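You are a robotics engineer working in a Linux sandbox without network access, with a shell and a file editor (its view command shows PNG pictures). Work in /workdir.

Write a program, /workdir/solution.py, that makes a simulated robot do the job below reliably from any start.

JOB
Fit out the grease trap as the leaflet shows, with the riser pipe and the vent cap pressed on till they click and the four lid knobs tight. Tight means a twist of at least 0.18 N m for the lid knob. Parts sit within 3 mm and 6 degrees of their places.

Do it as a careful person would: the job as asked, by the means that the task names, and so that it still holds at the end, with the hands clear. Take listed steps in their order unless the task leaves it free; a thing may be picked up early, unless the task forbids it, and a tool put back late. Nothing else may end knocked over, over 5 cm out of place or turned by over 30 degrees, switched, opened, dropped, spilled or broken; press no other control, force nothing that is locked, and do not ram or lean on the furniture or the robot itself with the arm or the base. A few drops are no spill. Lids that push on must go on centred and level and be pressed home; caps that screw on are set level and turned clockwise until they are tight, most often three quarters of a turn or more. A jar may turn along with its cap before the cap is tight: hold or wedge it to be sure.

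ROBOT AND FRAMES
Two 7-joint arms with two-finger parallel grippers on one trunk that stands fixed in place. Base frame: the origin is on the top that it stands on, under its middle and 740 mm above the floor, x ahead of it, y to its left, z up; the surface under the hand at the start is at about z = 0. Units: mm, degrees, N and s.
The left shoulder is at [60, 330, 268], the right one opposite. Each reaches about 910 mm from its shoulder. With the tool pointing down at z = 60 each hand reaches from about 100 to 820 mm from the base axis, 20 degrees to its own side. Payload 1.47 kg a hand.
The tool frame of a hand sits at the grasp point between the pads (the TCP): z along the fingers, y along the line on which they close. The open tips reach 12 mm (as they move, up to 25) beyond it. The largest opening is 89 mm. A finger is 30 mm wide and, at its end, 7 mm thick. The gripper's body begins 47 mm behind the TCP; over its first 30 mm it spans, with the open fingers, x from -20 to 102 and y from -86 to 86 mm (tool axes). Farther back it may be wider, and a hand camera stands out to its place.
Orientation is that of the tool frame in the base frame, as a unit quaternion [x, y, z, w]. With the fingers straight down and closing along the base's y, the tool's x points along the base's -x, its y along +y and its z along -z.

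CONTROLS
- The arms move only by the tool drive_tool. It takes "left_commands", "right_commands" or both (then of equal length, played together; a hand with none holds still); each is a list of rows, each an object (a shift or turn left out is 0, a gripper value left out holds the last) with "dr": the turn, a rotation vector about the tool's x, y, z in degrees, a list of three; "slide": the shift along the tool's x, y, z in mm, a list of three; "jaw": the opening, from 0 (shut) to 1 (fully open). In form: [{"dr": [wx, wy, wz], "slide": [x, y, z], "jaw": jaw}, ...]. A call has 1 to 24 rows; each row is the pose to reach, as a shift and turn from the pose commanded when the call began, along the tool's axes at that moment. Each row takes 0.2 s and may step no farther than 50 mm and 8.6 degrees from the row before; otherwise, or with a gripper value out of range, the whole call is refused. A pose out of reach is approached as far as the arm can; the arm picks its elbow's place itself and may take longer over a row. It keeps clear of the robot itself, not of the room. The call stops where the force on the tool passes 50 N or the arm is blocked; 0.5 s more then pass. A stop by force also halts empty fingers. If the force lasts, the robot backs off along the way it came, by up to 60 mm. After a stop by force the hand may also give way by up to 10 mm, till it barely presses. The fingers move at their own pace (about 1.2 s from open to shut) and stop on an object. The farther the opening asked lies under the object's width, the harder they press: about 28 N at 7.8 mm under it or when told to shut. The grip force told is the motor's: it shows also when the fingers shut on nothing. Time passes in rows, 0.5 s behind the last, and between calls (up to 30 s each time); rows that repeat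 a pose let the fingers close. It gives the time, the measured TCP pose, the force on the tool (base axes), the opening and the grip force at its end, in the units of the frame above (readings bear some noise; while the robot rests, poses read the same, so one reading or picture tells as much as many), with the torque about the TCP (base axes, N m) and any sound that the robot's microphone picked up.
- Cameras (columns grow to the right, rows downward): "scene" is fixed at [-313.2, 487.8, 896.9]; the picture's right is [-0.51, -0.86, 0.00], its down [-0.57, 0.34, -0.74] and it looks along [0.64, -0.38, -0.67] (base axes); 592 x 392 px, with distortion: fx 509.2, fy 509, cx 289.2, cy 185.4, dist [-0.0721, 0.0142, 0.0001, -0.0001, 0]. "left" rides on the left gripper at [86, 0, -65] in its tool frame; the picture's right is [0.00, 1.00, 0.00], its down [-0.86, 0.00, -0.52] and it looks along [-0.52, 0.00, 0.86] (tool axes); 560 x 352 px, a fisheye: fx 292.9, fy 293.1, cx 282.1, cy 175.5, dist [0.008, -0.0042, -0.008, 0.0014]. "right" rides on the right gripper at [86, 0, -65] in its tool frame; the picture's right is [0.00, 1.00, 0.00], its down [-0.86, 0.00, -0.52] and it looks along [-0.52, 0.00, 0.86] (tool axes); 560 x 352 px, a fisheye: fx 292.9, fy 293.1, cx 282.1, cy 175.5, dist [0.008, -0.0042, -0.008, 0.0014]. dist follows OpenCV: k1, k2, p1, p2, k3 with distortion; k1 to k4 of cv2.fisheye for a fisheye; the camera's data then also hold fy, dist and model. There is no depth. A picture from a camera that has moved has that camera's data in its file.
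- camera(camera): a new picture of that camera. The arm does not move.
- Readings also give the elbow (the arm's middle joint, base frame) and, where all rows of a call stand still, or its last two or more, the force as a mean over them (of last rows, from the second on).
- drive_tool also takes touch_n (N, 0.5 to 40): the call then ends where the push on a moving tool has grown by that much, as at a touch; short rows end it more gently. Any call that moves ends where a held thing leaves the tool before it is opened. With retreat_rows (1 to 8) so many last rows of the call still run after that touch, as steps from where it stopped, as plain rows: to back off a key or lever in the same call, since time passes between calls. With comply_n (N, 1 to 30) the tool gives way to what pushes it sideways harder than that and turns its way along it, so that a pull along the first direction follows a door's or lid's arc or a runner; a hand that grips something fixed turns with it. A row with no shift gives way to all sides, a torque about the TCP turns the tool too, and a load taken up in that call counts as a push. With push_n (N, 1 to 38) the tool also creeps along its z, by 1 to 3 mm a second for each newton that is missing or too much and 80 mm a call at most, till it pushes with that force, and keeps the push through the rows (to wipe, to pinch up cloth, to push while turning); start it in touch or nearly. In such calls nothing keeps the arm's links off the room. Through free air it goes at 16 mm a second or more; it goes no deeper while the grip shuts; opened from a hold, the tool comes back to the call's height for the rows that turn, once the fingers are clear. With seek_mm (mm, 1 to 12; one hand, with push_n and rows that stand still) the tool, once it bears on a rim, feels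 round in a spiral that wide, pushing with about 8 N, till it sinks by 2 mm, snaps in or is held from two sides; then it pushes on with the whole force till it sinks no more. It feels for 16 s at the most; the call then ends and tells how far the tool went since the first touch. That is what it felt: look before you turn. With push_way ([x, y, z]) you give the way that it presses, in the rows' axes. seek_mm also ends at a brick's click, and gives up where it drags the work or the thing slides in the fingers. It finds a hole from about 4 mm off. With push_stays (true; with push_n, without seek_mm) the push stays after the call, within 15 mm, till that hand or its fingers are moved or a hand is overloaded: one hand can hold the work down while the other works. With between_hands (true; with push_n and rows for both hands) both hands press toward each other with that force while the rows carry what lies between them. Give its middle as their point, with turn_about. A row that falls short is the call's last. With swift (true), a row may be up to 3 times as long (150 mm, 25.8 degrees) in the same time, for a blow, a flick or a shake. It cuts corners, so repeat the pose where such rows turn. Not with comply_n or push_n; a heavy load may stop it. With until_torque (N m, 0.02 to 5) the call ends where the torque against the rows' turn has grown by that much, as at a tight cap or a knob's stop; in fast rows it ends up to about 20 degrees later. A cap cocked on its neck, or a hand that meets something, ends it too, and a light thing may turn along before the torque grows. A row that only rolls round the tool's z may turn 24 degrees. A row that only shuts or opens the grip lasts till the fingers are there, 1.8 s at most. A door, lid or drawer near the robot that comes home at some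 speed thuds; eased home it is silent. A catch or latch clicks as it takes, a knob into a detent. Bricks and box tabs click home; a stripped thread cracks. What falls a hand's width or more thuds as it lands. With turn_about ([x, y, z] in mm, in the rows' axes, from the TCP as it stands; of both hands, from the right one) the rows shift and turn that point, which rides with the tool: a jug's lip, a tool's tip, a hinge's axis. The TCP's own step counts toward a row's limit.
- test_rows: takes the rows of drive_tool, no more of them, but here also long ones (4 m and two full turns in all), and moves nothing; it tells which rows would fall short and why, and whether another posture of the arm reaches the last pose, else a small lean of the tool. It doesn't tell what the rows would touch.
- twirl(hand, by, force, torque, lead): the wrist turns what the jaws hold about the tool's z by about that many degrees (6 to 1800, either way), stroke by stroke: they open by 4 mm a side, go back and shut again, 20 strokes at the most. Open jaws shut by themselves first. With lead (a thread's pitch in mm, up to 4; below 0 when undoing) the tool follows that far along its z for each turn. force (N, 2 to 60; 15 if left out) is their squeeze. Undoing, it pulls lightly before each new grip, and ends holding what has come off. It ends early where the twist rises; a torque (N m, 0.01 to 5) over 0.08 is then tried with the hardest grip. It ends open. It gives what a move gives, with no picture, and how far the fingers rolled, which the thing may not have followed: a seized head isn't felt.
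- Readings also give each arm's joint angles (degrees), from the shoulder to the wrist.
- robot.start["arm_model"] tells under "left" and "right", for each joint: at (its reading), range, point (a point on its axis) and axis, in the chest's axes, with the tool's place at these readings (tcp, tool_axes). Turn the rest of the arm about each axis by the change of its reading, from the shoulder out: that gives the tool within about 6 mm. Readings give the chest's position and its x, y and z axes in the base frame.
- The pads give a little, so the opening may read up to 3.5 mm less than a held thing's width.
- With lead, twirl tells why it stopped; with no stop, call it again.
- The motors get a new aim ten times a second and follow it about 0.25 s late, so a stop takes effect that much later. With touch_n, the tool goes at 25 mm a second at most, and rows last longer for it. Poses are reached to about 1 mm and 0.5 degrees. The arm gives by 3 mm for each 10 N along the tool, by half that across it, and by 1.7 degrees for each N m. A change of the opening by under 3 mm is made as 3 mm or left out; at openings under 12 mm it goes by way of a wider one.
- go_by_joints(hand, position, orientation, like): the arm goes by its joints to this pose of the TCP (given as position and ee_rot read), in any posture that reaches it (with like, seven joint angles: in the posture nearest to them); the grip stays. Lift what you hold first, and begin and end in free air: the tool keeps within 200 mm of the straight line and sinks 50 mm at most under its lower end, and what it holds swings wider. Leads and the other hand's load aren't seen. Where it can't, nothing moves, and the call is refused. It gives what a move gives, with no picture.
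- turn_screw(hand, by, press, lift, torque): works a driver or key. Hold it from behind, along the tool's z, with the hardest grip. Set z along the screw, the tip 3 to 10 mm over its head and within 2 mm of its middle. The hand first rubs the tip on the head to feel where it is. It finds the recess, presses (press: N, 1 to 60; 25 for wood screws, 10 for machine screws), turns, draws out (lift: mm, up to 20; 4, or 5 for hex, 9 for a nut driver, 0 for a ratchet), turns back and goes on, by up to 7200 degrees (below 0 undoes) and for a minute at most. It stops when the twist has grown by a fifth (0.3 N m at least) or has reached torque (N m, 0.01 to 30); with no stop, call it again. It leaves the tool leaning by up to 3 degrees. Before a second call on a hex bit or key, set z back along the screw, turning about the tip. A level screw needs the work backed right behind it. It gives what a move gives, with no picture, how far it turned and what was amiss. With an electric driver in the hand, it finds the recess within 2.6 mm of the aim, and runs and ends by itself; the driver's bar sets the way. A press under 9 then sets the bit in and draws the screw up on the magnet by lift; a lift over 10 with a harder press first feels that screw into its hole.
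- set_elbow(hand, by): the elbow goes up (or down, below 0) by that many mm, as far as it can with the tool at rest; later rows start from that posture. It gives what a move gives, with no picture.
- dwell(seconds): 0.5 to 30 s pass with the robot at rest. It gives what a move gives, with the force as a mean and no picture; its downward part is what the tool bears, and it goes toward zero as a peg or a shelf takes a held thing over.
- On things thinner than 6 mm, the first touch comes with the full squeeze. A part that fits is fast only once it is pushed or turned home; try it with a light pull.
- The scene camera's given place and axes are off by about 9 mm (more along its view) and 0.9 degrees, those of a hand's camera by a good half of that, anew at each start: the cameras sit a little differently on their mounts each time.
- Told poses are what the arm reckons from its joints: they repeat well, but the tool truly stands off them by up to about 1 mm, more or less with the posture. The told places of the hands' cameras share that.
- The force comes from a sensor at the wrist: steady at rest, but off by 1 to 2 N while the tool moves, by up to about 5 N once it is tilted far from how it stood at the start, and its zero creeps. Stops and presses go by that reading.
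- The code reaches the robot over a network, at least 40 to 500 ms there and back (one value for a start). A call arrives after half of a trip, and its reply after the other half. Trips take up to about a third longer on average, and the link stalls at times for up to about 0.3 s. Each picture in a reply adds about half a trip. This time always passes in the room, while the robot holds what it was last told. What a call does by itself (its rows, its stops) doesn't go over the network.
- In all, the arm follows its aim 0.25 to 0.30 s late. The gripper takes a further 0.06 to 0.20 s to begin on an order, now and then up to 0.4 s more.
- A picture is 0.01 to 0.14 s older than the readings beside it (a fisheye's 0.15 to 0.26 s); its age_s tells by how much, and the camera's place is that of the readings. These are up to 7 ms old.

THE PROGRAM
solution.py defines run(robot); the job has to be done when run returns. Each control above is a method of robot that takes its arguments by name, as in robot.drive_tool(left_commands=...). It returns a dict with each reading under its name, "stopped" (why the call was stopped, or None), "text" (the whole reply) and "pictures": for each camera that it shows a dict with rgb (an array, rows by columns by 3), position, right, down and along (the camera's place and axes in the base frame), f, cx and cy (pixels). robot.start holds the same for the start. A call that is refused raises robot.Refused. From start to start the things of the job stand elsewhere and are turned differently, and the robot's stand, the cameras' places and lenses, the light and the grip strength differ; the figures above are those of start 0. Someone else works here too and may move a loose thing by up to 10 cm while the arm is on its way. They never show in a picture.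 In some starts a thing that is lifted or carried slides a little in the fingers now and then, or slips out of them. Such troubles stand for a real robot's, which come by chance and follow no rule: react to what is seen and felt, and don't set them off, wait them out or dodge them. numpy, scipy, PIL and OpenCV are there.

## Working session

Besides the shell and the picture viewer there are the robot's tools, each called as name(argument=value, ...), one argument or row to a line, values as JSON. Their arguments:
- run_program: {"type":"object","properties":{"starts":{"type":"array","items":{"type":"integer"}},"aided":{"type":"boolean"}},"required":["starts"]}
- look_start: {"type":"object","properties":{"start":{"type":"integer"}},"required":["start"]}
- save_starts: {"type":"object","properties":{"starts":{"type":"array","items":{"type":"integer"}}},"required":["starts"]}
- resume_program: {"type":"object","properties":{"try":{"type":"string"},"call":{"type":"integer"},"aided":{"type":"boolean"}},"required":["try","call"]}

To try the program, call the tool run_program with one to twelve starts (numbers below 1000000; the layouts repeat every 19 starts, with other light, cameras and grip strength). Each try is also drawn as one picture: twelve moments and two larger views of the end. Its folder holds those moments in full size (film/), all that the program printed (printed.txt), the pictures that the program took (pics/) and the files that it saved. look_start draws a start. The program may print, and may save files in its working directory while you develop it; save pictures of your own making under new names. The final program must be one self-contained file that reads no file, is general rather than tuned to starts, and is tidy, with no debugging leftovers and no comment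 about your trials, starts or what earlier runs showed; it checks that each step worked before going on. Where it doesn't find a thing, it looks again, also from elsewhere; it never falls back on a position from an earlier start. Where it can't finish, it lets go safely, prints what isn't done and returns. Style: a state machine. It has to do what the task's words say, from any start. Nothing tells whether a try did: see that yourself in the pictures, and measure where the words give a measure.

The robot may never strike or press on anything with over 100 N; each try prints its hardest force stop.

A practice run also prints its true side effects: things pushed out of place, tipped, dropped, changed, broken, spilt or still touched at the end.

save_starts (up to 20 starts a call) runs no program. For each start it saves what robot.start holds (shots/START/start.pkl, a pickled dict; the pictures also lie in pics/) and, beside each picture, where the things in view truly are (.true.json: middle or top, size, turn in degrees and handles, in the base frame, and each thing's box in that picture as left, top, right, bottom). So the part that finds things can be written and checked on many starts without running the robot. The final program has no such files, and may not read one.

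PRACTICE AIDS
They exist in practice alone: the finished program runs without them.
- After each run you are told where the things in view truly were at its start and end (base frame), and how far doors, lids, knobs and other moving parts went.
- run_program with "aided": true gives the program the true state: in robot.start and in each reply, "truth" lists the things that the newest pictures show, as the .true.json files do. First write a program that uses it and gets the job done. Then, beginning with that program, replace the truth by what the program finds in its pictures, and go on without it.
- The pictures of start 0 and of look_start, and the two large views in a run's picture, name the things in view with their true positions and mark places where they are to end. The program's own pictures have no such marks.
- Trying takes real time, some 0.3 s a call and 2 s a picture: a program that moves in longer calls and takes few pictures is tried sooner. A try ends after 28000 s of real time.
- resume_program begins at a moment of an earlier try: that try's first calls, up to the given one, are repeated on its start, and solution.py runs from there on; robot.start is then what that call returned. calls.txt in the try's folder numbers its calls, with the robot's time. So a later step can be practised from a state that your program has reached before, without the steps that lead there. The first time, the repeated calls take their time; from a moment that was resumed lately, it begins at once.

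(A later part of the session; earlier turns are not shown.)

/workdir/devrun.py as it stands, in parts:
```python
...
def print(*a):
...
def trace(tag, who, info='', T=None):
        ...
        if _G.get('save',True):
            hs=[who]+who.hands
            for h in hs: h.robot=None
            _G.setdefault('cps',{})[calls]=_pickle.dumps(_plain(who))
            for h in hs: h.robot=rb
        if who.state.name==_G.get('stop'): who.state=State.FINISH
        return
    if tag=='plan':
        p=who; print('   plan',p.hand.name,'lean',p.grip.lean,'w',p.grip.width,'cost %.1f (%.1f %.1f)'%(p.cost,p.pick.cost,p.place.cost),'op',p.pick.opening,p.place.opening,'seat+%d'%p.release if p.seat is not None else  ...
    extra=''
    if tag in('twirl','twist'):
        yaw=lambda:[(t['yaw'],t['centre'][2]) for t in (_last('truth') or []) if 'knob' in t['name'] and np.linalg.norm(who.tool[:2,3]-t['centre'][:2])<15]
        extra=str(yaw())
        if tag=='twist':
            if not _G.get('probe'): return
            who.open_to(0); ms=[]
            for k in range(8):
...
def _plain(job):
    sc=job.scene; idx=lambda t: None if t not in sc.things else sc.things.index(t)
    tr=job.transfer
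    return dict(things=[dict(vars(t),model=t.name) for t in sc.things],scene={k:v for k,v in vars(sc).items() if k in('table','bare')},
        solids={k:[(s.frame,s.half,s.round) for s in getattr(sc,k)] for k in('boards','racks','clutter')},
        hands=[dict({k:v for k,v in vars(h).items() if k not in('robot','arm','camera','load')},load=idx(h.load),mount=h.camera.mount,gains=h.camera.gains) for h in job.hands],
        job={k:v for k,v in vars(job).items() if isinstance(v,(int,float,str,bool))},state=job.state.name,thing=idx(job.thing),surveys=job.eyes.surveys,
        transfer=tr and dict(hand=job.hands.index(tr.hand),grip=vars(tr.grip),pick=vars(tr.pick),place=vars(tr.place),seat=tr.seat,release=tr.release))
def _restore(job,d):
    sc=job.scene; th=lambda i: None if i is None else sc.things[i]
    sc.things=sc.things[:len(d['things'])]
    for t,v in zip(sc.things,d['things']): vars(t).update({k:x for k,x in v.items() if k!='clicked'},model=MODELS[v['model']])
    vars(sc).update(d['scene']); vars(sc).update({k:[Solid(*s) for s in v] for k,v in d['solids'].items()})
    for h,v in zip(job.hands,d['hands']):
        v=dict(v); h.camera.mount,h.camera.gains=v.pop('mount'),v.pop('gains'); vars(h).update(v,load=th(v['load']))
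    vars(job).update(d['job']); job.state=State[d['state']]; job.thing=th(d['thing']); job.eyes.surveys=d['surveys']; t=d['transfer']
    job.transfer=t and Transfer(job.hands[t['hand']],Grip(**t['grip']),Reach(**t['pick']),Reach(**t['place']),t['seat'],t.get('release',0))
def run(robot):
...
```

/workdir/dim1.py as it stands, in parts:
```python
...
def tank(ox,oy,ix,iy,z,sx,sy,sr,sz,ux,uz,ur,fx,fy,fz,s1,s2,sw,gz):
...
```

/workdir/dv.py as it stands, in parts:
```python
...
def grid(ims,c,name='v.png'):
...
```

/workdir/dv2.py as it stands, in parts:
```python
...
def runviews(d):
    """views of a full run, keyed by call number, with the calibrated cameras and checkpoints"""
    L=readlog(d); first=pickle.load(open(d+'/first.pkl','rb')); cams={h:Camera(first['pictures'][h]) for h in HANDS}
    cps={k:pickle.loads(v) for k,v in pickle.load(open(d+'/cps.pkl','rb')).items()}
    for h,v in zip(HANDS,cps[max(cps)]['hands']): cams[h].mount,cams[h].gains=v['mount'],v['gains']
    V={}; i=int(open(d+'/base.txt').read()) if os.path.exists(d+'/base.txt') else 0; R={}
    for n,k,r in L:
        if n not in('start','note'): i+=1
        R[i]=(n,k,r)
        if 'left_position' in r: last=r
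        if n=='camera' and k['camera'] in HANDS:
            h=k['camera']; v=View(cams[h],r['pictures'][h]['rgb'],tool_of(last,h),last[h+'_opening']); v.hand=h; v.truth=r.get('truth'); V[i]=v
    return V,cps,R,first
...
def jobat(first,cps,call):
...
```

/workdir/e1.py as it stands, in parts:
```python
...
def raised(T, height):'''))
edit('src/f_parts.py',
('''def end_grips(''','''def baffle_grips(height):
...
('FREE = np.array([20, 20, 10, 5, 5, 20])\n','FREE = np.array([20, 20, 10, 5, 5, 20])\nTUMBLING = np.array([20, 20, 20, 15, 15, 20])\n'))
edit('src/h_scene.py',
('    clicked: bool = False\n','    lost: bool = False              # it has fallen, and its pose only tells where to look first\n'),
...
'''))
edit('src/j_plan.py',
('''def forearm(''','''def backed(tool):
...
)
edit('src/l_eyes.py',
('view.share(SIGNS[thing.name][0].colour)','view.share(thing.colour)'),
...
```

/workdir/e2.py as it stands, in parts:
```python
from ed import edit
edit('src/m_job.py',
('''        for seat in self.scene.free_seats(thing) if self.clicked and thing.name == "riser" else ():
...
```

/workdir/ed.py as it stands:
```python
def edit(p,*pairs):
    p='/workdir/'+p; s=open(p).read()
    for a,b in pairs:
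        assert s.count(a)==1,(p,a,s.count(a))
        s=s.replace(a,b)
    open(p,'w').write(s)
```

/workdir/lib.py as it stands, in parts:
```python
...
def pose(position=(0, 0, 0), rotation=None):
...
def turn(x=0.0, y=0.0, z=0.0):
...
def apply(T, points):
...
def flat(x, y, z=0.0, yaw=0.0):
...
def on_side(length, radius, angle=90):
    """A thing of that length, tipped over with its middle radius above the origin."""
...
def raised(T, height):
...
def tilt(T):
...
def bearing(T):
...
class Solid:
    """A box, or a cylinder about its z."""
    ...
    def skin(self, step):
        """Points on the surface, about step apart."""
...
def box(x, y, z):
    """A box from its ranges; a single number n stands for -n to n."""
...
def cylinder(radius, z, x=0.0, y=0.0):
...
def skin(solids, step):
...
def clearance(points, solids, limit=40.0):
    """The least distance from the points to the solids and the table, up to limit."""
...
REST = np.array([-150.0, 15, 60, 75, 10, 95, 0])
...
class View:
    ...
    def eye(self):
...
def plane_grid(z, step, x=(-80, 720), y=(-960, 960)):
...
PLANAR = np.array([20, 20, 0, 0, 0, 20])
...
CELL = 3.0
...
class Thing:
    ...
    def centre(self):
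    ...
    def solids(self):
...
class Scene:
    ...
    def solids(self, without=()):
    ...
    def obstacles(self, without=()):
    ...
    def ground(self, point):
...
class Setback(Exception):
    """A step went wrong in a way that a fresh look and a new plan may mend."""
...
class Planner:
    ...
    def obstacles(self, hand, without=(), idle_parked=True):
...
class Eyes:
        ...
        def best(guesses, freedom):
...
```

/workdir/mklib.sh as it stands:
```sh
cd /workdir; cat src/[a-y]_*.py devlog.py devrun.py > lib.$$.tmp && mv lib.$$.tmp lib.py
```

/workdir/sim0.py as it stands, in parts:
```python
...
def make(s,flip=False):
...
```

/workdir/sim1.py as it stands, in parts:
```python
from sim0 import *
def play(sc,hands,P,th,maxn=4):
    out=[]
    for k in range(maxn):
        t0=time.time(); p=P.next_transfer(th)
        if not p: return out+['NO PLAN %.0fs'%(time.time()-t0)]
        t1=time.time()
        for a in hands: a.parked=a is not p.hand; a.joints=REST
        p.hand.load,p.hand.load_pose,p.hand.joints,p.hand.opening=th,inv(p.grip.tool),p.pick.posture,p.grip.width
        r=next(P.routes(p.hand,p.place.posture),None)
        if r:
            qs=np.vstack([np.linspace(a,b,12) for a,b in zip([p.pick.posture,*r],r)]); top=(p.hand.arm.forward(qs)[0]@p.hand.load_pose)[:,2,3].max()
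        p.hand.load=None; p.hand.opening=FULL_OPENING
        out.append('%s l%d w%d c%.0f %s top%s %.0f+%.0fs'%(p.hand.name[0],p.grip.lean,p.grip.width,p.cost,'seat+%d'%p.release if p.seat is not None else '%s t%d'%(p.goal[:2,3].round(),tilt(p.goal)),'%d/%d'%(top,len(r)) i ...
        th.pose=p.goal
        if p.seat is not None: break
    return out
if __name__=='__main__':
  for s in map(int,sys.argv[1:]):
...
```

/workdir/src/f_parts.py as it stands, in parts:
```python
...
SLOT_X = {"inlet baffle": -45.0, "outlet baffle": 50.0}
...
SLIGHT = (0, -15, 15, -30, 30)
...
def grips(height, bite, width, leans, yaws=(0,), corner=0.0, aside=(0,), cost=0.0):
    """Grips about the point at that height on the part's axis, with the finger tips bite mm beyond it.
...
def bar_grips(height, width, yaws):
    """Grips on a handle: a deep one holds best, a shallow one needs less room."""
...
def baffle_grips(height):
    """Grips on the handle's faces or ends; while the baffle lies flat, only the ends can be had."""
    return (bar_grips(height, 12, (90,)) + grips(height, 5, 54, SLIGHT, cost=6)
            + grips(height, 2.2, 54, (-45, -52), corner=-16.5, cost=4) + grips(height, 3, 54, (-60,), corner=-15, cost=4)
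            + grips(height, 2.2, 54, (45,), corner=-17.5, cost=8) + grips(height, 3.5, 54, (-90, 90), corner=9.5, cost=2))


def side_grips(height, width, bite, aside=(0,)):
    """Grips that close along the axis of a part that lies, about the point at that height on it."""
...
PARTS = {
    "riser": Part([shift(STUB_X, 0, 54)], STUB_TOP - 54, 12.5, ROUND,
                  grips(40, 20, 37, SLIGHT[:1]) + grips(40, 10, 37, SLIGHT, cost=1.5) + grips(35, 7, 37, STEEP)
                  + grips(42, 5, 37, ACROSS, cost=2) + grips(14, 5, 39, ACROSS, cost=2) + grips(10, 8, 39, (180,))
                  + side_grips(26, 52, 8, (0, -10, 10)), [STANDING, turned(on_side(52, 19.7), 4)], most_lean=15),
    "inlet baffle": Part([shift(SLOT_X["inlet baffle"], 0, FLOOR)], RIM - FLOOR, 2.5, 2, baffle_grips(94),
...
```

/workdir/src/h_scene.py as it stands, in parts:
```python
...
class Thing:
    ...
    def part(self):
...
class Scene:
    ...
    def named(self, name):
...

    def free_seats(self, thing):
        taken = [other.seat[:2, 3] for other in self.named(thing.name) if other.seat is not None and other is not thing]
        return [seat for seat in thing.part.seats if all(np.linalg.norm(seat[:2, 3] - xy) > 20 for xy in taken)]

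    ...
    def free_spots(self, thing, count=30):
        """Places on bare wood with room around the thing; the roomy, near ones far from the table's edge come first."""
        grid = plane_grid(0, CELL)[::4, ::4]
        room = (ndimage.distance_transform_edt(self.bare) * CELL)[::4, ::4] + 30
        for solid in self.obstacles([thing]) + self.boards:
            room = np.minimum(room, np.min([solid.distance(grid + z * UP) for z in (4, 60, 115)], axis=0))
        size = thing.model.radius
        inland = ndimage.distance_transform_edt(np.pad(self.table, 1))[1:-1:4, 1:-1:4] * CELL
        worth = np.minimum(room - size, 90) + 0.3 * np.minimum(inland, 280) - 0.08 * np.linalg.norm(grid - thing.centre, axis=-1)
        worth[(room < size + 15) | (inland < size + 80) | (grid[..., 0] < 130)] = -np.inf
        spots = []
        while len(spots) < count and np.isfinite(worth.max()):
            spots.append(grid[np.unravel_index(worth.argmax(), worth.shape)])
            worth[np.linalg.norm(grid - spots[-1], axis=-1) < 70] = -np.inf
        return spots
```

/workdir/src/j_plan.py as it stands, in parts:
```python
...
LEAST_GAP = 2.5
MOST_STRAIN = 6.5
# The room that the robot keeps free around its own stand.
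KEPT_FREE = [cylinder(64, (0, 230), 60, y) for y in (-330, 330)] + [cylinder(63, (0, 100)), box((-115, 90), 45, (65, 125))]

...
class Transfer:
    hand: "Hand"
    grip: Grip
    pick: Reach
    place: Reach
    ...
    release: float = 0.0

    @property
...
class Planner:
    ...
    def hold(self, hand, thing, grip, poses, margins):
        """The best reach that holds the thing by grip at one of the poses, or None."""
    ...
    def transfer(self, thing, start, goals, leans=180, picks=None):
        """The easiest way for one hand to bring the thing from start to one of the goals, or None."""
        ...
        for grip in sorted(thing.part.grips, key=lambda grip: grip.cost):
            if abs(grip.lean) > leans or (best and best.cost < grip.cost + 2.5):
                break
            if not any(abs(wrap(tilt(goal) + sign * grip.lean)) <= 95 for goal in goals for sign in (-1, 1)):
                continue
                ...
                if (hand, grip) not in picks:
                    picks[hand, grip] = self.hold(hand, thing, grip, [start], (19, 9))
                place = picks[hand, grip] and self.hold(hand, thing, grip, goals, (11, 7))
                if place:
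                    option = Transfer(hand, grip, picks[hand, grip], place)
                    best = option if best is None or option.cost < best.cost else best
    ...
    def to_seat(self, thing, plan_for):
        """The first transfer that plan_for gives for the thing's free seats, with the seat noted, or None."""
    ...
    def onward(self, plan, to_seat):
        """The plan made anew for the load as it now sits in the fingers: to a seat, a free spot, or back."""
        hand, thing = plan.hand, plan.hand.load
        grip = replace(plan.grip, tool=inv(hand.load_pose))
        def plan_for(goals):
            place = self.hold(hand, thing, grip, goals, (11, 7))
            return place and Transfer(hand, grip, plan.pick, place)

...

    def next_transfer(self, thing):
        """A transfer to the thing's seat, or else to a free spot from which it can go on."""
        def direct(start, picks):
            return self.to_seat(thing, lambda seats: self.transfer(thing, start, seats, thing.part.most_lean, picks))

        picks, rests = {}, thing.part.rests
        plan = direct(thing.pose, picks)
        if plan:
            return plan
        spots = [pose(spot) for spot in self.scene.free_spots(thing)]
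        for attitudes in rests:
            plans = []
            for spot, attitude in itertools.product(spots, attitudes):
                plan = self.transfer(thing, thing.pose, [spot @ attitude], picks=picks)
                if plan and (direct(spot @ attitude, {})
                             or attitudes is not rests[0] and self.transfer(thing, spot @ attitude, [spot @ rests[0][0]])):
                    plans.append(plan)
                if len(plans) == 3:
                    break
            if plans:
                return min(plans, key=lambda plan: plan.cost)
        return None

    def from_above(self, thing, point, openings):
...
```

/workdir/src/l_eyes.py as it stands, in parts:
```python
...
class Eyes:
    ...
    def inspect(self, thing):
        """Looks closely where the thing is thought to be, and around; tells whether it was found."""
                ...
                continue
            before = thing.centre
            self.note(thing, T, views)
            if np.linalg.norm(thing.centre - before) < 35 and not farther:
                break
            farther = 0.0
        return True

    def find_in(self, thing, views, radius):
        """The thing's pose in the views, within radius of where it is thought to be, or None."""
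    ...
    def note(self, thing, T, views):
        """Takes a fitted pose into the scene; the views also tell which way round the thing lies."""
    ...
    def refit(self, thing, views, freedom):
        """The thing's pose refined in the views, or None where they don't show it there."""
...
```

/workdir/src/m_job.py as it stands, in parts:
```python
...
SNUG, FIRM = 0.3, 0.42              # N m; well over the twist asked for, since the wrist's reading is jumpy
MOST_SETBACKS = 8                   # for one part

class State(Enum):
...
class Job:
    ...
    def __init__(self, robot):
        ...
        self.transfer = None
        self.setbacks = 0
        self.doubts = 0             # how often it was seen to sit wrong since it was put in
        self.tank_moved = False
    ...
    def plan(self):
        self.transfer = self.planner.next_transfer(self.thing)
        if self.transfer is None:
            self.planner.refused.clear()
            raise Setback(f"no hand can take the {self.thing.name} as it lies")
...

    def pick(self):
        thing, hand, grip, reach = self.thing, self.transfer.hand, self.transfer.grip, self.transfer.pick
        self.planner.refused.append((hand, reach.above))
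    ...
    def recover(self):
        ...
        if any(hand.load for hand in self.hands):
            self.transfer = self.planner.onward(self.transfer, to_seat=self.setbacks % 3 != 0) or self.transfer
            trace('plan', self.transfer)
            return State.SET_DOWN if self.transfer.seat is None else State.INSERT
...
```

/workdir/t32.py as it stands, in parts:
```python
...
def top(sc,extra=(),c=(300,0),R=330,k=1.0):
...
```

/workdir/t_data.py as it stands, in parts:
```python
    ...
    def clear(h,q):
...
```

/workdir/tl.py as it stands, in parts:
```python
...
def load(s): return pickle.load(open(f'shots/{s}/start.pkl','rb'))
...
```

View /workdir/v.png

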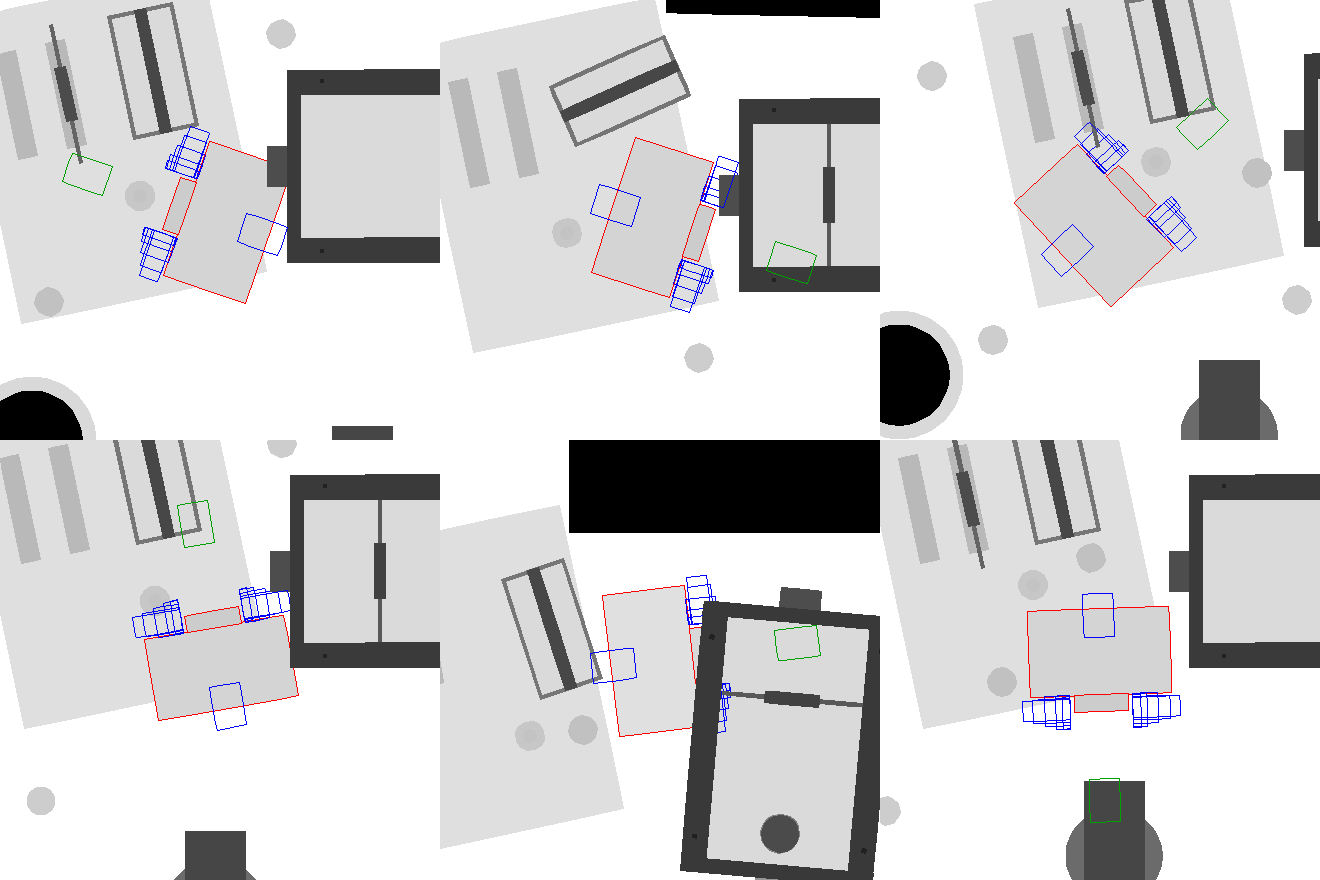

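```bash
cd /workdir && cat > e3.py <<'E'
from ed import edit
edit('src/f_parts.py',
('''    """Grips on the handle's faces or ends; while the baffle lies flat, only the ends can be had."""
    return (bar_grips(height, 12, (90,)) + grips(height, 5, 54, SLIGHT, cost=6)
            + grips(height, 2.2, 54, (-45, -52), corner=-16.5, cost=4) + grips(height, 3, 54, (-60,), corner=-15, cost=4)
            + grips(height, 2.2, 54, (45,), corner=-17.5, cost=8) + grips(height, 3.5, 54, (-90, 90), corner=9.5, cost=2))
''','''    """Grips on the handle's faces and, for a baffle that has fallen over, on its ends or its edges."""
    found = bar_grips(height, 12, (90,)) + grips(height, 5, 54, SLIGHT, cost=6) + side_grips(height, 16, -1.2, (0, -24, 24))
    for leans, bite, corner, cost in (((-45, -52), 2.2, -16.5, 4), ((-60,), 3, -15, 4), ((45,), 2.2, -17.5, 8), ((60,), 3, -15, 8),
                                      ((-90, 90), 3.5, 9.5, 0), ((-120, 120), 3, 15, 0), ((-135, 135), 2.2, 17.5, 0)):
        found += grips(height, bite, 54, leans, corner=corner, cost=cost)
    return found
'''))
edit('src/h_scene.py',
('''    def free_seats(self''','''    def neighbours(self, thing):
        """The loose parts around a thing, the nearest first."""
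        apart = {other: clearance(apply(other.pose, other.model.skin), thing.solids, 140) for other in self.things
                 if other is not thing and other.name in PARTS and other.pose is not None and other.seat is None}
        return sorted((other for other in apart if apart[other] < 140), key=apart.get)

    def free_seats(self'''))
edit('src/j_plan.py',
('''    hand: "Hand"
    grip: Grip
''','''    thing: Thing
    hand: "Hand"
    grip: Grip
'''),
('option = Transfer(hand, grip,','option = Transfer(thing, hand, grip,'),
('return place and Transfer(hand, grip,','return place and Transfer(thing, hand, grip,'),
('hand, thing = plan.hand, plan.hand.load','hand, thing = plan.hand, plan.thing'),
('''    def next_transfer(self, thing):
        """A transfer to the thing's seat, or else to a free spot from which it can go on."""
        def direct(start, picks):
            return self.to_seat(thing, lambda seats: self.transfer(thing, start, seats, thing.part.most_lean, picks))

        picks, rests = {}, thing.part.rests
        plan = direct(thing.pose, picks)
        if plan:
            return plan
        spots = [pose(spot) for spot in self.scene.free_spots(thing)]
        for attitudes in rests:
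            plans = []
            for spot, attitude in itertools.product(spots, attitudes):
                plan = self.transfer(thing, thing.pose, [spot @ attitude], picks=picks)
                if plan and (direct(spot @ attitude, {})
                             or attitudes is not rests[0] and self.transfer(thing, spot @ attitude, [spot @ rests[0][0]])):
                    plans.append(plan)
                if len(plans) == 3:
                    break
            if plans:
                return min(plans, key=lambda plan: plan.cost)
        return None
''','''    def direct(self, thing, start):
        picks = {}
        return self.to_seat(thing, lambda seats: self.transfer(thing, start, seats, thing.part.most_lean, picks))

    def aside(self, thing, away_from=None):
        """A transfer to a free spot from which the thing can go on, or None."""
        picks, rests = {}, thing.part.rests
        spots = [pose(spot) for spot in self.scene.free_spots(thing)
                 if away_from is None or np.linalg.norm(spot - away_from.centre) > thing.model.radius + 200]
        for attitudes in rests:
            plans = []
            for spot, attitude in itertools.product(spots, attitudes):
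                goal = spot @ attitude
                plan = self.transfer(thing, thing.pose, [goal], picks=picks)
                if plan and (away_from or self.direct(thing, goal)
                             or attitudes is not rests[0] and self.transfer(thing, goal, [spot @ rests[0][0]])):
                    plans.append(plan)
                if len(plans) == 3:
                    break
            if plans:
                return min(plans, key=lambda plan: plan.cost)
        return None

    def next_transfer(self, thing):
        return self.direct(thing, thing.pose) or self.aside(thing)

    def in_the_way(self, thing):
        """A loose part that has to go before the thing can be taken, or None."""
        poses = {other: other.pose for other in sorted(self.scene.neighbours(thing), key=lambda other: other.name in SLOT_X)}
        try:
            for other in poses:
                other.pose = None
                if any(self.hold(hand, thing, grip, [thing.pose], PICK_MARGINS) for grip in thing.part.grips for hand in self.hands):
                    return other
            return None
        finally:
            for other, T in poses.items():
                other.pose = T
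'''),
('[start], (19, 9))','[start], PICK_MARGINS)'),
('self.hold(hand, thing, grip, goals, (11, 7))\n                if','self.hold(hand, thing, grip, goals, PLACE_MARGINS)\n                if'),
('self.hold(hand, thing, grip, goals, (11, 7))','self.hold(hand, thing, grip, goals, PLACE_MARGINS)'),
('MOST_STRAIN = 6.5\n','MOST_STRAIN = 6.5\nPICK_MARGINS, PLACE_MARGINS = (19, 9), (11, 7)      # how much wider than a part the fingers open, the best choice first\n'),
)
edit('src/l_eyes.py',
('''            before = thing.centre
            self.note(thing, T, views)
''','''            before = thing.centre
            self.note(thing, T, views)
            if farther:
                self.review(self.scene.neighbours(thing), views)
'''),
('''    def find_in(''','''    def review(self, things, views):
        """Notes where things now lie that the views show to have been disturbed."""
        for thing in things:
            if self.refit(thing, views, PLANAR * 0.1) is None:
                T = self.find_in(thing, views, 130)
                if T is not None:
                    self.note(thing, T, views)

    def find_in('''))
edit('src/m_job.py',
('MOST_SETBACKS = 8                   # for one part','MOST_SETBACKS, MOST_PLANS = 10, 16  # for one part'),
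('''        self.setbacks = 0
        self.doubts''','''        self.setbacks = self.plans = 0
        self.doubts'''),
('''        self.setbacks = 0
        self.planner''','''        self.setbacks = self.plans = 0
        self.planner'''),
('''        self.transfer = self.planner.next_transfer(self.thing)
        if self.transfer is None:
''','''        self.plans += 1
        if self.plans > MOST_PLANS:
            return State.FINISH
        self.transfer = self.planner.next_transfer(self.thing) or self.make_room()
        if self.transfer is None:
'''),
('''    def pick(self):
        thing, hand, grip, reach = self.thing, self''','''    def make_room(self):
        other = self.planner.in_the_way(self.thing)
        if other is None:
            return None
        if not self.eyes.inspect(other):
            other.pose = None
            raise Setback(f"the {other.name} is no longer where it was")
        return self.planner.aside(other, away_from=self.thing)

    def pick(self):
        thing, hand, grip, reach = self.transfer.thing, self'''),
('''            self.transfer = self.planner.onward(self.transfer, to_seat=self.setbacks % 3 != 0) or self.transfer
''','''            to_seat = self.transfer.thing is self.thing and self.setbacks % 3 != 0
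            self.transfer = self.planner.onward(self.transfer, to_seat) or self.transfer
'''))
edit('devrun.py',("transfer=tr and dict(hand=","transfer=tr and dict(thing=idx(tr.thing),hand="),("Transfer(job.hands","Transfer(th(t.get('thing',d['thing'])),job.hands"),("print('   plan',p.hand.name","print('   plan',p.thing.name,p.hand.name"))
edit('sim1.py',("p=P.next_transfer(th)\n","""p=P.next_transfer(th0); th=th0
        if not p:
            th=P.in_the_way(th0); p=th and P.aside(th,th0); out.append('CLEAR %s'%(th and th.name))
"""),("def play(sc,hands,P,th,maxn=4)","def play(sc,hands,P,th0,maxn=7)"))
E
python3 e3.py; sh mklib.sh
(OMP_NUM_THREADS=1 timeout 570 python3 sim2.py inlet_baffle flat 0 2 4 8 10 12 14 16 > s1.txt 2>&1 & OMP_NUM_THREADS=1 timeout 570 python3 sim2.py outlet_baffle flat 1 3 5 7 9 11 13 15 17 > s2.txt 2>&1; wait); cat s1.txt s2.txt | sed 's/ top[0-9]*\/[0-9]//g; s/+0s/s/g'
```

```text
0 [281. 142.  12.] yaw 71 t87 room 6 CLEAR cap | l l0 w30 c10 [ 136. -120.] t0 12s | CLEAR basket | r l0 w12 c3 [ 544. -492.] t0 2s | CLEAR knob | r l30 w27 c10 [616. 264.] t0 15s | CLEAR knob | r l-15 w27 c7 [ 448. -252.] t0 19s | CLEAR outlet baffle | NO PLAN 1s
0 [357. 160.  12.] yaw -26 t87 room 16 CLEAR outlet baffle | NO PLAN 1s
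2 [223.  -1.  12.] yaw -6 t87 room 1 CLEAR cap | l l15 w30 c9 [580.  96.] t0 11s | CLEAR knob | l l0 w27 c8 [544. 240.] t0 15s | CLEAR knob | r l0 w27 c3 [520. 156.] t0 4s | CLEAR basket | r l0 w12 c2 [ 544. -564.] t0 3+1s | CLEAR outlet baffle | NO PLAN 1s
2 [328.  39.  12.] yaw 34 t87 room 10 CLEAR outlet baffle | NO PLAN 1s
4 [ 133. -176.    4.] yaw 81 t87 room 2 CLEAR knob | l l-15 w27 c6 [568.  96.] t0 12s | CLEAR knob | r l15 w27 c6 [544. 240.] t0 17s | CLEAR None | NO PLAN 0s
4 [201. -28.  12.] yaw 132 t87 room 0 CLEAR cap | r l0 w30 c4 [520. 156.] t0 5s | CLEAR basket | NO PLAN 1s
8 [227.  29.  12.] yaw 162 t87 room 2 CLEAR cap | l l0 w30 c3 [ 148. -204.] t0 7s | CLEAR knob | l l15 w27 c7 [616. 216.] t0 17s | CLEAR basket | NO PLAN 1s
8 [325.  94.  12.] yaw 150 t87 room 11 CLEAR basket | NO PLAN 1s
10 [258. 247.  12.] yaw 133 t87 room 0 CLEAR cap | NO PLAN 12s
10 [306. 166.  12.] yaw 21 t87 room 0 CLEAR basket | l l0 w12 c2 [ 136. -120.] t0 3s | CLEAR cap | NO PLAN 6s
12 [243. 107.  12.] yaw 138 t87 room 35 CLEAR knob | l l0 w27 c4 [ 220. -264.] t0 7s | CLEAR cap | r l0 w30 c6 [ 376. -252.] t0 6s | CLEAR basket | NO PLAN 1s
12 [297. 234.  12.] yaw 5 t87 room 9 CLEAR basket | NO PLAN 1s
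14 [363. 200.  12.] yaw -153 t87 room 5 CLEAR basket | l l0 w12 c3 [ 136. -120.] t0 5s | CLEAR cap | r l0 w30 c3 [136. 108.] t0 6s | CLEAR knob | r l15 w27 c5 [136. 204.] t0 24s | CLEAR knob | r l15 w27 c8 [160.  12.] t0 19s | CLEAR outlet baffle | r l-52 w54 c15 [ 579. -383.] t87 5s | CLEAR None | NO PLAN 1s
14 [338. 208.  12.] yaw 107 t87 room 22 CLEAR knob | r l0 w27 c3 [ 436. -204.] t0 17s | CLEAR cap | r l0 w30 c3 [136. 120.] t0 11s | CLEAR cap | r l0 w30 c3 [136. 120.] t0 10s | CLEAR cap | r l0 w30 c3 [136. 120.] t0 10s | CLEAR cap | r l0 w30 c3 [136. 120.] t0 10s | CLEAR cap | r l0 w30 c3 [136. 120.] t0 10s | CLEAR cap | r l0 w30 c3 [136. 120.] t0 10s
16 [165. 128.  12.] yaw 31 t87 room 28 CLEAR cap | r l0 w30 c7 [ 484. -528.] t0 11s | CLEAR knob | r l15 w27 c8 [556. 168.] t0 13s | CLEAR basket | r l0 w12 c2 [ 544. -636.] t0 3s | CLEAR knob | r l0 w27 c7 [ 424. -480.] t0 12s | CLEAR knob | r l15 w27 c5 [ 400. -408.] t0 10s | CLEAR outlet baffle | NO PLAN 1s
16 [304.  53.  12.] yaw 112 t87 room 15 CLEAR outlet baffle | NO PLAN 1s
1 [350. 474.   4.] yaw 9 t87 room 0 CLEAR basket | l l30 w12 c8 [136. 180.] t0 2s | CLEAR knob | l l-15 w27 c6 [196. 636.] t0 23s | CLEAR cap | l l0 w30 c4 [568. 612.] t0 11s | CLEAR knob | l l0 w27 c3 [136. 648.] t0 18s | CLEAR None | NO PLAN 11s
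1 [376. 420.   4.] yaw 94 t87 room 0 CLEAR None | NO PLAN 9s
3 [388.  58.  12.] yaw -101 t87 room 0 CLEAR knob | NO PLAN 13s
3 [ 203. -137.    4.] yaw 22 t87 room 0 CLEAR None | NO PLAN 2s
5 [237. -12.  12.] yaw 67 t87 room 0 CLEAR knob | r l0 w27 c3 [568.  96.] t0 14s | CLEAR basket | l l0 w12 c2 [544. 240.] t0 4s | CLEAR cap | r l0 w30 c5 [ 556. -528.] t0 6+1s | CLEAR knob | l l30 w27 c16 [ 136. -240.] t0 12s | CLEAR None | NO PLAN 0s
5 [373.  15.  12.] yaw 76 t87 room 17 CLEAR knob | r l0 w27 c4 [ 568. -660.] t0 9+1s | CLEAR None | NO PLAN 0s
7 [270.  -5.  12.] yaw -56 t87 room 7 CLEAR cap | r l0 w30 c3 [232. 312.] t0 6s | CLEAR knob | l l0 w27 c3 [ 148. -192.] t0 23s | CLEAR basket | NO PLAN 1s
7 [293.  43.  12.] yaw -103 t87 room 14 CLEAR basket | NO PLAN 1s
9 [273.  36.  12.] yaw 80 t87 room 1 CLEAR knob | l l0 w27 c8 [ 148. -192.] t0 18s | CLEAR knob | r l0 w27 c6 [ 580. -504.] t0 14s | CLEAR basket | NO PLAN 1s
9 [278.  57.  12.] yaw -31 t87 room 1 CLEAR cap | r l15 w30 c8 [196. 312.] t0 11s | CLEAR basket | NO PLAN 1s
11 [246.  -5.  12.] yaw 10 t87 room 10 CLEAR cap | l l0 w30 c3 [ 160. -228.] t0 8s | CLEAR basket | NO PLAN 1s
11 [321. -11.  12.] yaw 73 t87 room 5 CLEAR basket | NO PLAN 1s
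13 [232. 335.  12.] yaw -18 t87 room 2 CLEAR cap | l l0 w30 c12 [616. 468.] t0 6s | CLEAR knob | r l-15 w27 c7 [ 604. -180.] t0 14+1s | CLEAR basket | NO PLAN 1s
13 [379. 259.   4.] yaw -83 t87 room 6 CLEAR None | NO PLAN 1s
15 [298.  15.  12.] yaw -89 t87 room 0 CLEAR None | NO PLAN 2s
15 [317.  35.  12.] yaw -155 t87 room 0 CLEAR basket | NO PLAN 3s
17 [285. 120.  12.] yaw -153 t87 room 6 CLEAR knob | l l0 w27 c6 [616. 276.] t0 13s | CLEAR cap | r l0 w30 c4 [ 460. -132.] t0 8s | CLEAR basket | NO PLAN 1s
17 [295. 125.  12.] yaw -31 t87 room 14 CLEAR basket | NO PLAN 1s
```

```bash
cd /workdir && cat > e4.py <<'E'
from ed import edit
edit('src/j_plan.py',
('''            if abs(grip.lean) > leans or (best and best.cost < grip.cost + 2.5):
                break
            if not any(abs(wrap''','''            if best and best.cost < grip.cost + 2.5:
                break
            if abs(grip.lean) > leans or not any(abs(wrap'''),
('''                if any(self.hold(hand, thing, grip, [thing.pose], PICK_MARGINS) for grip in thing.part.grips for hand in self.hands):
''','''                if self.next_transfer(thing):
'''))
edit('src/h_scene.py',('(inland < size + 80)','(inland < max(110, size + 30))'),('(room < size + 15)','(room < size + 10)'))
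E
python3 e4.py; sh mklib.sh; cat > t33.py <<'E'
from t32 import *
ims=[]
for s in (0,7,8,12,13,1):
    sc,hands,P=make(s); th=sc.named('inlet baffle')[0]
    sp=sc.free_spots(th); g=plane_grid(0,CELL)[sc.table]; lo,hi=g.min(0),g.max(0)
    ex=[(cylinder(87,(0,1),*p[:2]),(0,0,255)) for p in sp]+[(box((lo[0],hi[0]),(lo[1],hi[1]),1),(255,0,0))]
    ims.append(top(sc,ex,(330,0),900,0.36)[160:-160])
grid(ims,2)
E
python3 t33.py
```

```text
(no output)
```

View /workdir/v.png

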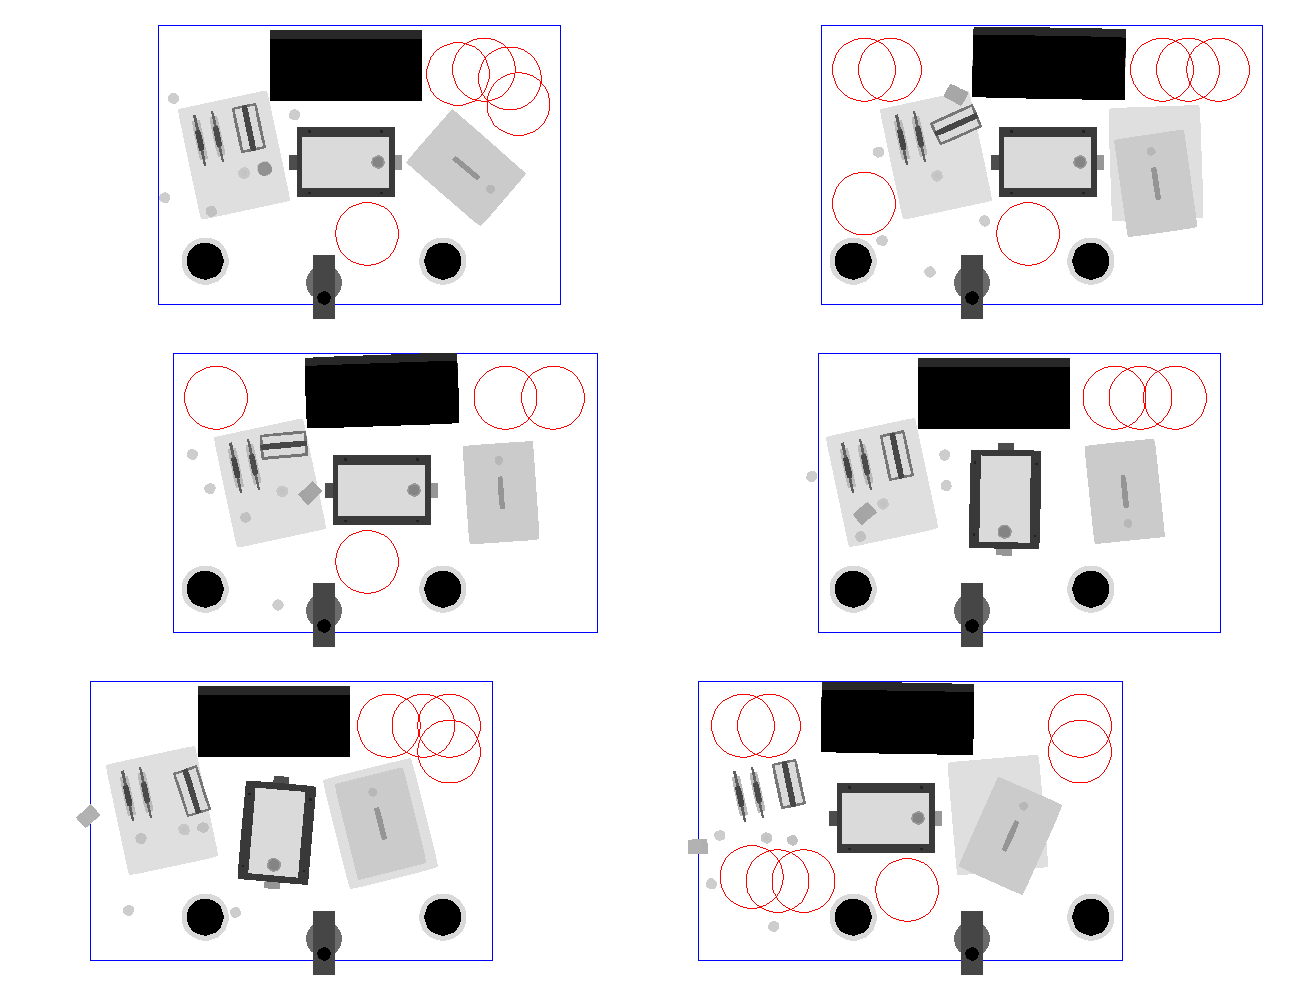

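```bash
cd /workdir && cat > sim2.py <<'E'
from sim1 import *
from dv2 import jobat
def real(d,name,state='PLAN'):
    d='runs/'+d; first=pickle.load(open(d+'/first.pkl','rb')); cps={k:pickle.loads(v) for k,v in pickle.load(open(d+'/cps.pkl','rb')).items()}
    k=[k for k,c in sorted(cps.items()) if c['thing'] is not None and c['things'][c['thing']]['model']==name and c['state'] in('PLAN','PICK')][0]
    job=jobat(first,cps,k); job.planner.refused.clear()
    for h in job.hands: h.joints=REST; h.parked=True
    return job.scene,job.hands,job.planner
if __name__=='__main__':
  name=sys.argv[1].replace('_',' '); kind=sys.argv[2]
  for s in map(int,sys.argv[3:]):
    rng=np.random.default_rng(s)
    for k in range(2):
        sc,hands,P=real('023_start%d'%s,name); th=sc.named(name)[0]; home=th.centre
        for _ in range(999):
            p=home+rng.random()*(sc.tank.centre-home)+rng.normal(0,50,3); 
            rest=th.part.rests[-1][0] if kind=='flat' else turn(y=rng.choice([20,30,45,60]))
            T=flat(p[0],p[1],sc.ground(p),rng.uniform(0,360))@rest
            if kind!='flat': T=raised(T,sc.ground(p)-apply(T,th.model.skin)[:,2].min())
            if clearance(apply(T,th.model.skin),sc.solids([th]))>0 and clearance(apply(T,th.model.skin),sc.boards)>-1: break
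        g=plane_grid(0,CELL)[sc.table]
        th.pose=T; print(s,(g[:,1].min()-sc.tank.pose[1,3]).round(),(g[:,1].max()-sc.tank.pose[1,3]).round(),th.centre.round(),'yaw %d t%d'%(bearing(T),tilt(T)),' | '.join(play(sc,hands,P,th)))
E
(OMP_NUM_THREADS=1 timeout 570 python3 sim2.py inlet_baffle flat 59 62 73 65 68 69 > s1.txt 2>&1 & OMP_NUM_THREADS=1 timeout 570 python3 sim2.py outlet_baffle flat 71 75 58 80 79 69 > s2.txt 2>&1; wait); cat s1.txt s2.txt | sed 's/ top[0-9]*\/[0-9]//g; s/+0s/s/g'
```

```text
59 -741.0 621.0 [ 127. -162.    4.] yaw -5 t87 l l-135 w54 c25 [580. 201.] t87 1s | l l45 w54 c22 seat+0 0s
59 -741.0 621.0 [227.  -0.  12.] yaw -20 t87 CLEAR knob | l l0 w27 c9 [580.  96.] t0 12s | l l90 w16 c18 [544. 216.] t87 2s | l l45 w54 c22 seat+0 0+1s
62 -742.0 623.0 [238.   1.  12.] yaw 117 t87 r l-52 w54 c22 seat+0 1s
62 -742.0 623.0 [236.   8.  12.] yaw 164 t87 l l90 w16 c16 [517. 288.] t87 2s | l l-60 w54 c18 seat+30 0+1s
73 -741.0 621.0 [202.  50.  12.] yaw -133 t87 r l90 w16 c13 [ 643. -588.] t87 2s | r l45 w54 c23 seat+0 0+1s
73 -741.0 621.0 [284. 266.   4.] yaw -72 t87 CLEAR None | NO PLAN 6s
65 -743.0 604.0 [242. 149.  12.] yaw -112 t87 l l-45 w54 c20 seat+0 1s
65 -743.0 604.0 [233.  80.  12.] yaw -55 t87 l l90 w16 c14 [556. 288.] t87 5s | l l45 w54 c26 seat+0 0s
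68 -740.0 613.0 [283. -20.  12.] yaw 77 t87 r l90 w16 c17 [ 592. -759.] t87 5+1s | r l-52 w54 c20 seat+0 0s
68 -740.0 613.0 [238. -16.  12.] yaw -36 t87 CLEAR None | NO PLAN 4s
69 -709.0 632.0 [308. 138.  12.] yaw -60 t87 l l90 w54 c16 [592. 369.] t87 2s | l l-52 w54 c19 seat+0 0s
69 -709.0 632.0 [249. 110.  12.] yaw 9 t87 l l-52 w54 c19 seat+0 1s
71 -743.0 604.0 [370. 203.  12.] yaw 51 t87 CLEAR basket | l l0 w12 c3 [592. 468.] t0 1s | l l45 w54 c21 seat+0 0s
71 -743.0 604.0 [363. 241.  12.] yaw 4 t87 l l90 w16 c19 [569. 445.] t87 3s | l l-60 w54 c24 seat+15 0s
75 -742.0 605.0 [274.  52.  12.] yaw 31 t87 CLEAR cap | l l0 w30 c6 [ 136. -120.] t0 11s | l l90 w54 c15 [569. 277.] t87 2s | l l-52 w54 c17 seat+15 0s
75 -742.0 605.0 [319.  28.  12.] yaw 85 t87 l l90 w16 c19 [569. 277.] t87 4s | l l-52 w54 c17 seat+15 0s
58 -741.0 600.0 [259. 456.  12.] yaw -102 t87 l l120 w54 c21 [569. 731.] t87 2s | l l-60 w54 c22 seat+15 0s
58 -741.0 600.0 [342. 426.  12.] yaw -140 t87 CLEAR None | NO PLAN 4s
80 -744.0 621.0 [ 148. -210.    4.] yaw 179 t87 CLEAR None | NO PLAN 3s
80 -744.0 621.0 [207.  37.  12.] yaw -115 t87 l l90 w16 c18 [531. 264.] t87 2s | l l-60 w54 c21 seat+15 0+1s
79 -742.0 605.0 [466.  79.  12.] yaw 51 t87 l l-45 w54 c18 seat+0 0s
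79 -742.0 605.0 [417.  36.  12.] yaw -141 t87 CLEAR None | NO PLAN 5s
69 -709.0 632.0 [265. 178.  12.] yaw -100 t87 l l-60 w54 c19 seat+15 1s
69 -709.0 632.0 [257. 103.  12.] yaw -106 t87 l l120 w54 c19 [604. 359.] t87 2s | l l45 w54 c20 seat+0 0s
```

```bash
cd /workdir && cat > sim3.py <<'E'
from sim2 import *
# risers rolled in a straight line from a point under the route until they meet something
for s in map(int,sys.argv[1:]):
    rng=np.random.default_rng(s+1)
    for k in range(3):
        sc,hands,P=real('023_start%d'%s,'riser'); th=sc.named('riser')[0]; home=th.centre; ob=sc.obstacles([th])
        def at(p,yaw): return flat(p[0],p[1],sc.ground(p),yaw)@on_side(52,19.5)
        def free(T): return clearance(apply(T,th.model.skin),ob)>0.5 and clearance(apply(T,th.model.skin),sc.boards)>-1.5
        while 1:
            goal=[sc.tank.centre,home+(250,0,0),home*(0,1,1)+(140,-200,0)][rng.integers(3)]
            p=home+rng.random()*(goal-home)+rng.normal(0,40,3); yaw=rng.uniform(0,360)
            if free(at(p,yaw)): break
        d=np.array([-np.sin(np.radians(yaw)),np.cos(np.radians(yaw)),0]); n=0
        while n<50 and free(at(p+3*d,yaw)) and 0<p[0]<690: p=p+3*d; n+=1
        th.pose=at(p,yaw); t0=time.time()
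        ok=[g.lean for g in th.part.grips if any(P.hold(h,th,g,[th.pose],(19,9)) for h in hands)]
        print(s,th.centre.round(),'yaw %d rolled %d'%(yaw,3*n),'picks',ok,'' if 0 else ' | '.join(play(sc,hands,P,th,1 if ok else 2)))
E
(OMP_NUM_THREADS=1 timeout 575 python3 sim3.py 59 62 73 65 68 > s1.txt 2>&1 & OMP_NUM_THREADS=1 timeout 575 python3 sim3.py 71 75 58 80 79 > s2.txt 2>&1; wait); cat s1.txt s2.txt | sed 's/ top[0-9]*\/[0-9]//g; s/+0s/s/g'
```

```text
59 [ 178. -137.   19.] yaw 198 rolled 15 picks [45, -75] l l45 w37 c13 [580. 144.] t0 8s
59 [235. -41.  28.] yaw 206 rolled 27 picks [90, 90, 90, 90, 90] r l90 w52 c14 [530. 252.] t89 9s
59 [ 40. -69.  20.] yaw 74 rolled 72 picks [] CLEAR None | NO PLAN 3s
62 [ -1. 226.  20.] yaw 28 rolled 144 picks [90, -105, 105, -120, 90, 120, 90, 90, 90] r l90 w52 c20 [582. 264.] t89 13+2s
62 [173.  97.  28.] yaw 175 rolled 18 picks [-75, 75, 90, 90, 90, 90, 90, 90] r l-75 w37 c19 [ 568. -552.] t0 9+1s
62 [275. -34.  27.] yaw 264 rolled 45 picks [-105, 105] l l105 w39 c17 [556. 238.] t89 7s
73 [283.  11.  28.] yaw 188 rolled 3 picks [-75, 75] l l-75 w39 c19 [556. 238.] t89 15s
73 [248. 242.  20.] yaw 222 rolled 36 picks [-75, -90, 75, 90, -75, -90, -105, 75, 90, 105, -75, -90, -105, -120, 75, 90, 105, 120, 90, 90, 90, 90, 90, 90] r l-75 w37 c21 [ 508. -744.] t0 12+1s
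73 [328. 412.  20.] yaw 36 rolled 150 picks [-60, -75, -90, 45, 75, 90, -75, -90, -105, -120, 75, 90, 105, 120, -75, -90, -105, -120, 75, 90, 105, 120, 90, 90, 90, 90, 90, 90] l l-60 w37 c9 [604. 120.] t0 10s
65 [ 88. -23.  19.] yaw 37 rolled 150 picks [] CLEAR None | NO PLAN 6s
65 [343.  22.  28.] yaw 201 rolled 24 picks [90] l l90 w52 c17 [136. -94.] t89 24s
65 [194. 186.  27.] yaw 43 rolled 150 picks [-60, -75, -90, 45, 60, 75, 90, -75, -90, -105, -120, 75, 90, 105, 120, -75, -90, -105, -120, 75, 90, 105, 120, 90, 90, 90, 90, 90, 90] r l-60 w37 c10 [136.  84.] t0 15s
68 [219. -68.  20.] yaw 283 rolled 9 picks [-105, 105, 90] l l90 w52 c19 [136.  34.] t89 74s
68 [ 229. -366.   19.] yaw 193 rolled 150 picks [90] r l90 w52 c18 [ 544. -694.] t89 16s
68 [156. -40.  20.] yaw 330 rolled 150 picks [90, 90, 90, 90, 90, 90] l l90 w52 c16 [136.  34.] t89 83s
71 [469. 173.  19.] yaw 346 rolled 18 picks [75, 90, 90, 75, 90] l l75 w37 c16 [604. 430.] t89 25s
71 [228.  50.  20.] yaw 197 rolled 36 picks [] CLEAR None | NO PLAN 6s
71 [225.  67.  20.] yaw 227 rolled 9 picks [] CLEAR None | NO PLAN 6s
75 [323.  30.  28.] yaw 96 rolled 150 picks [-75, -90, -75, -90, -75, 75] r l-75 w37 c18 [ 604. -480.] t0 18s
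75 [275. 160.  28.] yaw 349 rolled 117 picks [90, 90, 90, 90, 90, 90] l l90 w52 c14 [ 136. -146.] t89 28s
75 [229. -58.  20.] yaw 299 rolled 90 picks [] CLEAR None | NO PLAN 6s
58 [181. 631.  28.] yaw 57 rolled 66 picks [30, -45, -60, -75, -90, 45, 60, 75, 90, -75, -90, -105, -120, 75, 90, 105, 120, -75, -90, -105, -120, 75, 90, 105, 120, 90, 90, 90, 90, 90, 90] l l-60 w37 c10 [604. 696.] t0 9s
58 [168. 755.  19.] yaw 153 rolled 105 picks [-75, 75, 90, 90, 90, 90, 90, 90] l l-75 w37 c20 [604. 624.] t0 6s
58 [  1. 755.  19.] yaw 34 rolled 150 picks [-60, -75, -90, 45, 60, 75, 90, -75, -90, -105, -120, 75, 90, 105, 120, -75, -90, -105, -120, 75, 90, 105, 120, 90, 90, 90, 90, 90, 90] l l45 w37 c10 [136. 528.] t0 6s
80 [ 448. -103.   20.] yaw 275 rolled 39 picks [] CLEAR None | NO PLAN 5s
80 [ 178. -204.   20.] yaw 338 rolled 30 picks [-120, 120] l l-120 w39 c24 [568. 178.] t89 9s
80 [392. -27.  20.] yaw 19 rolled 51 picks [90, 90] l l90 w52 c15 [594. 204.] t89 10s
79 [284.  69.  27.] yaw 303 rolled 21 picks [90, -105, -120, 90, 105, 120, 75, 90, 90, 90, 90, 90] l l90 w52 c14 [136. -94.] t89 42s
79 [667.  75.  20.] yaw 209 rolled 129 picks [] CLEAR None | NO PLAN 2s
79 [653.  98.  20.] yaw 206 rolled 150 picks [-90, -105, 90, 105, 90, 90, 90, 90, 90] l l90 w52 c13 [630. 312.] t89 10s
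```

```bash
cd /workdir && cat > t34.py <<'E'
from sim2 import *
from t32 import top
ims=[]
for s,n,x,y,yaw in ((59,'riser',40,-69,74),(65,'riser',88,-23,37),(71,'riser',228,50,197),(71,'riser',225,67,227),(75,'riser',229,-58,299),(80,'riser',448,-103,275),(79,'riser',667,75,209),(73,'inlet baffle',284,266,-72),(68,'inlet baffle',238,-16,-36),(58,'outlet baffle',342,426,-140),(80,'outlet baffle',148,-210,179),(79,'outlet baffle',417,36,-141)):
    sc,hands,P=real('023_start%d'%s,n); th=sc.named(n)[0]
    th.pose=flat(x,y,sc.ground(np.array([x,y])),yaw)@th.part.rests[-1][0]
    ex=[(q,(0,0,255)) for q in th.solids]; ex=[(Solid(q.frame@np.eye(4),q.half,q.round),c) for q,c in ex]
    im=top(sc,[],(x,y),160)
    for q in th.solids:
        p=q.skin(10); cv2.polylines(im,[cv2.convexHull(np.stack([y-p[:,1]+160,x-p[:,0]+160],-1).astype(np.int32))],True,(0,0,255),1)
    ims.append(cv2.copyMakeBorder(im,2,2,2,2,0))
grid(ims,4)
E
python3 t34.py
```

```text
(no output)
```

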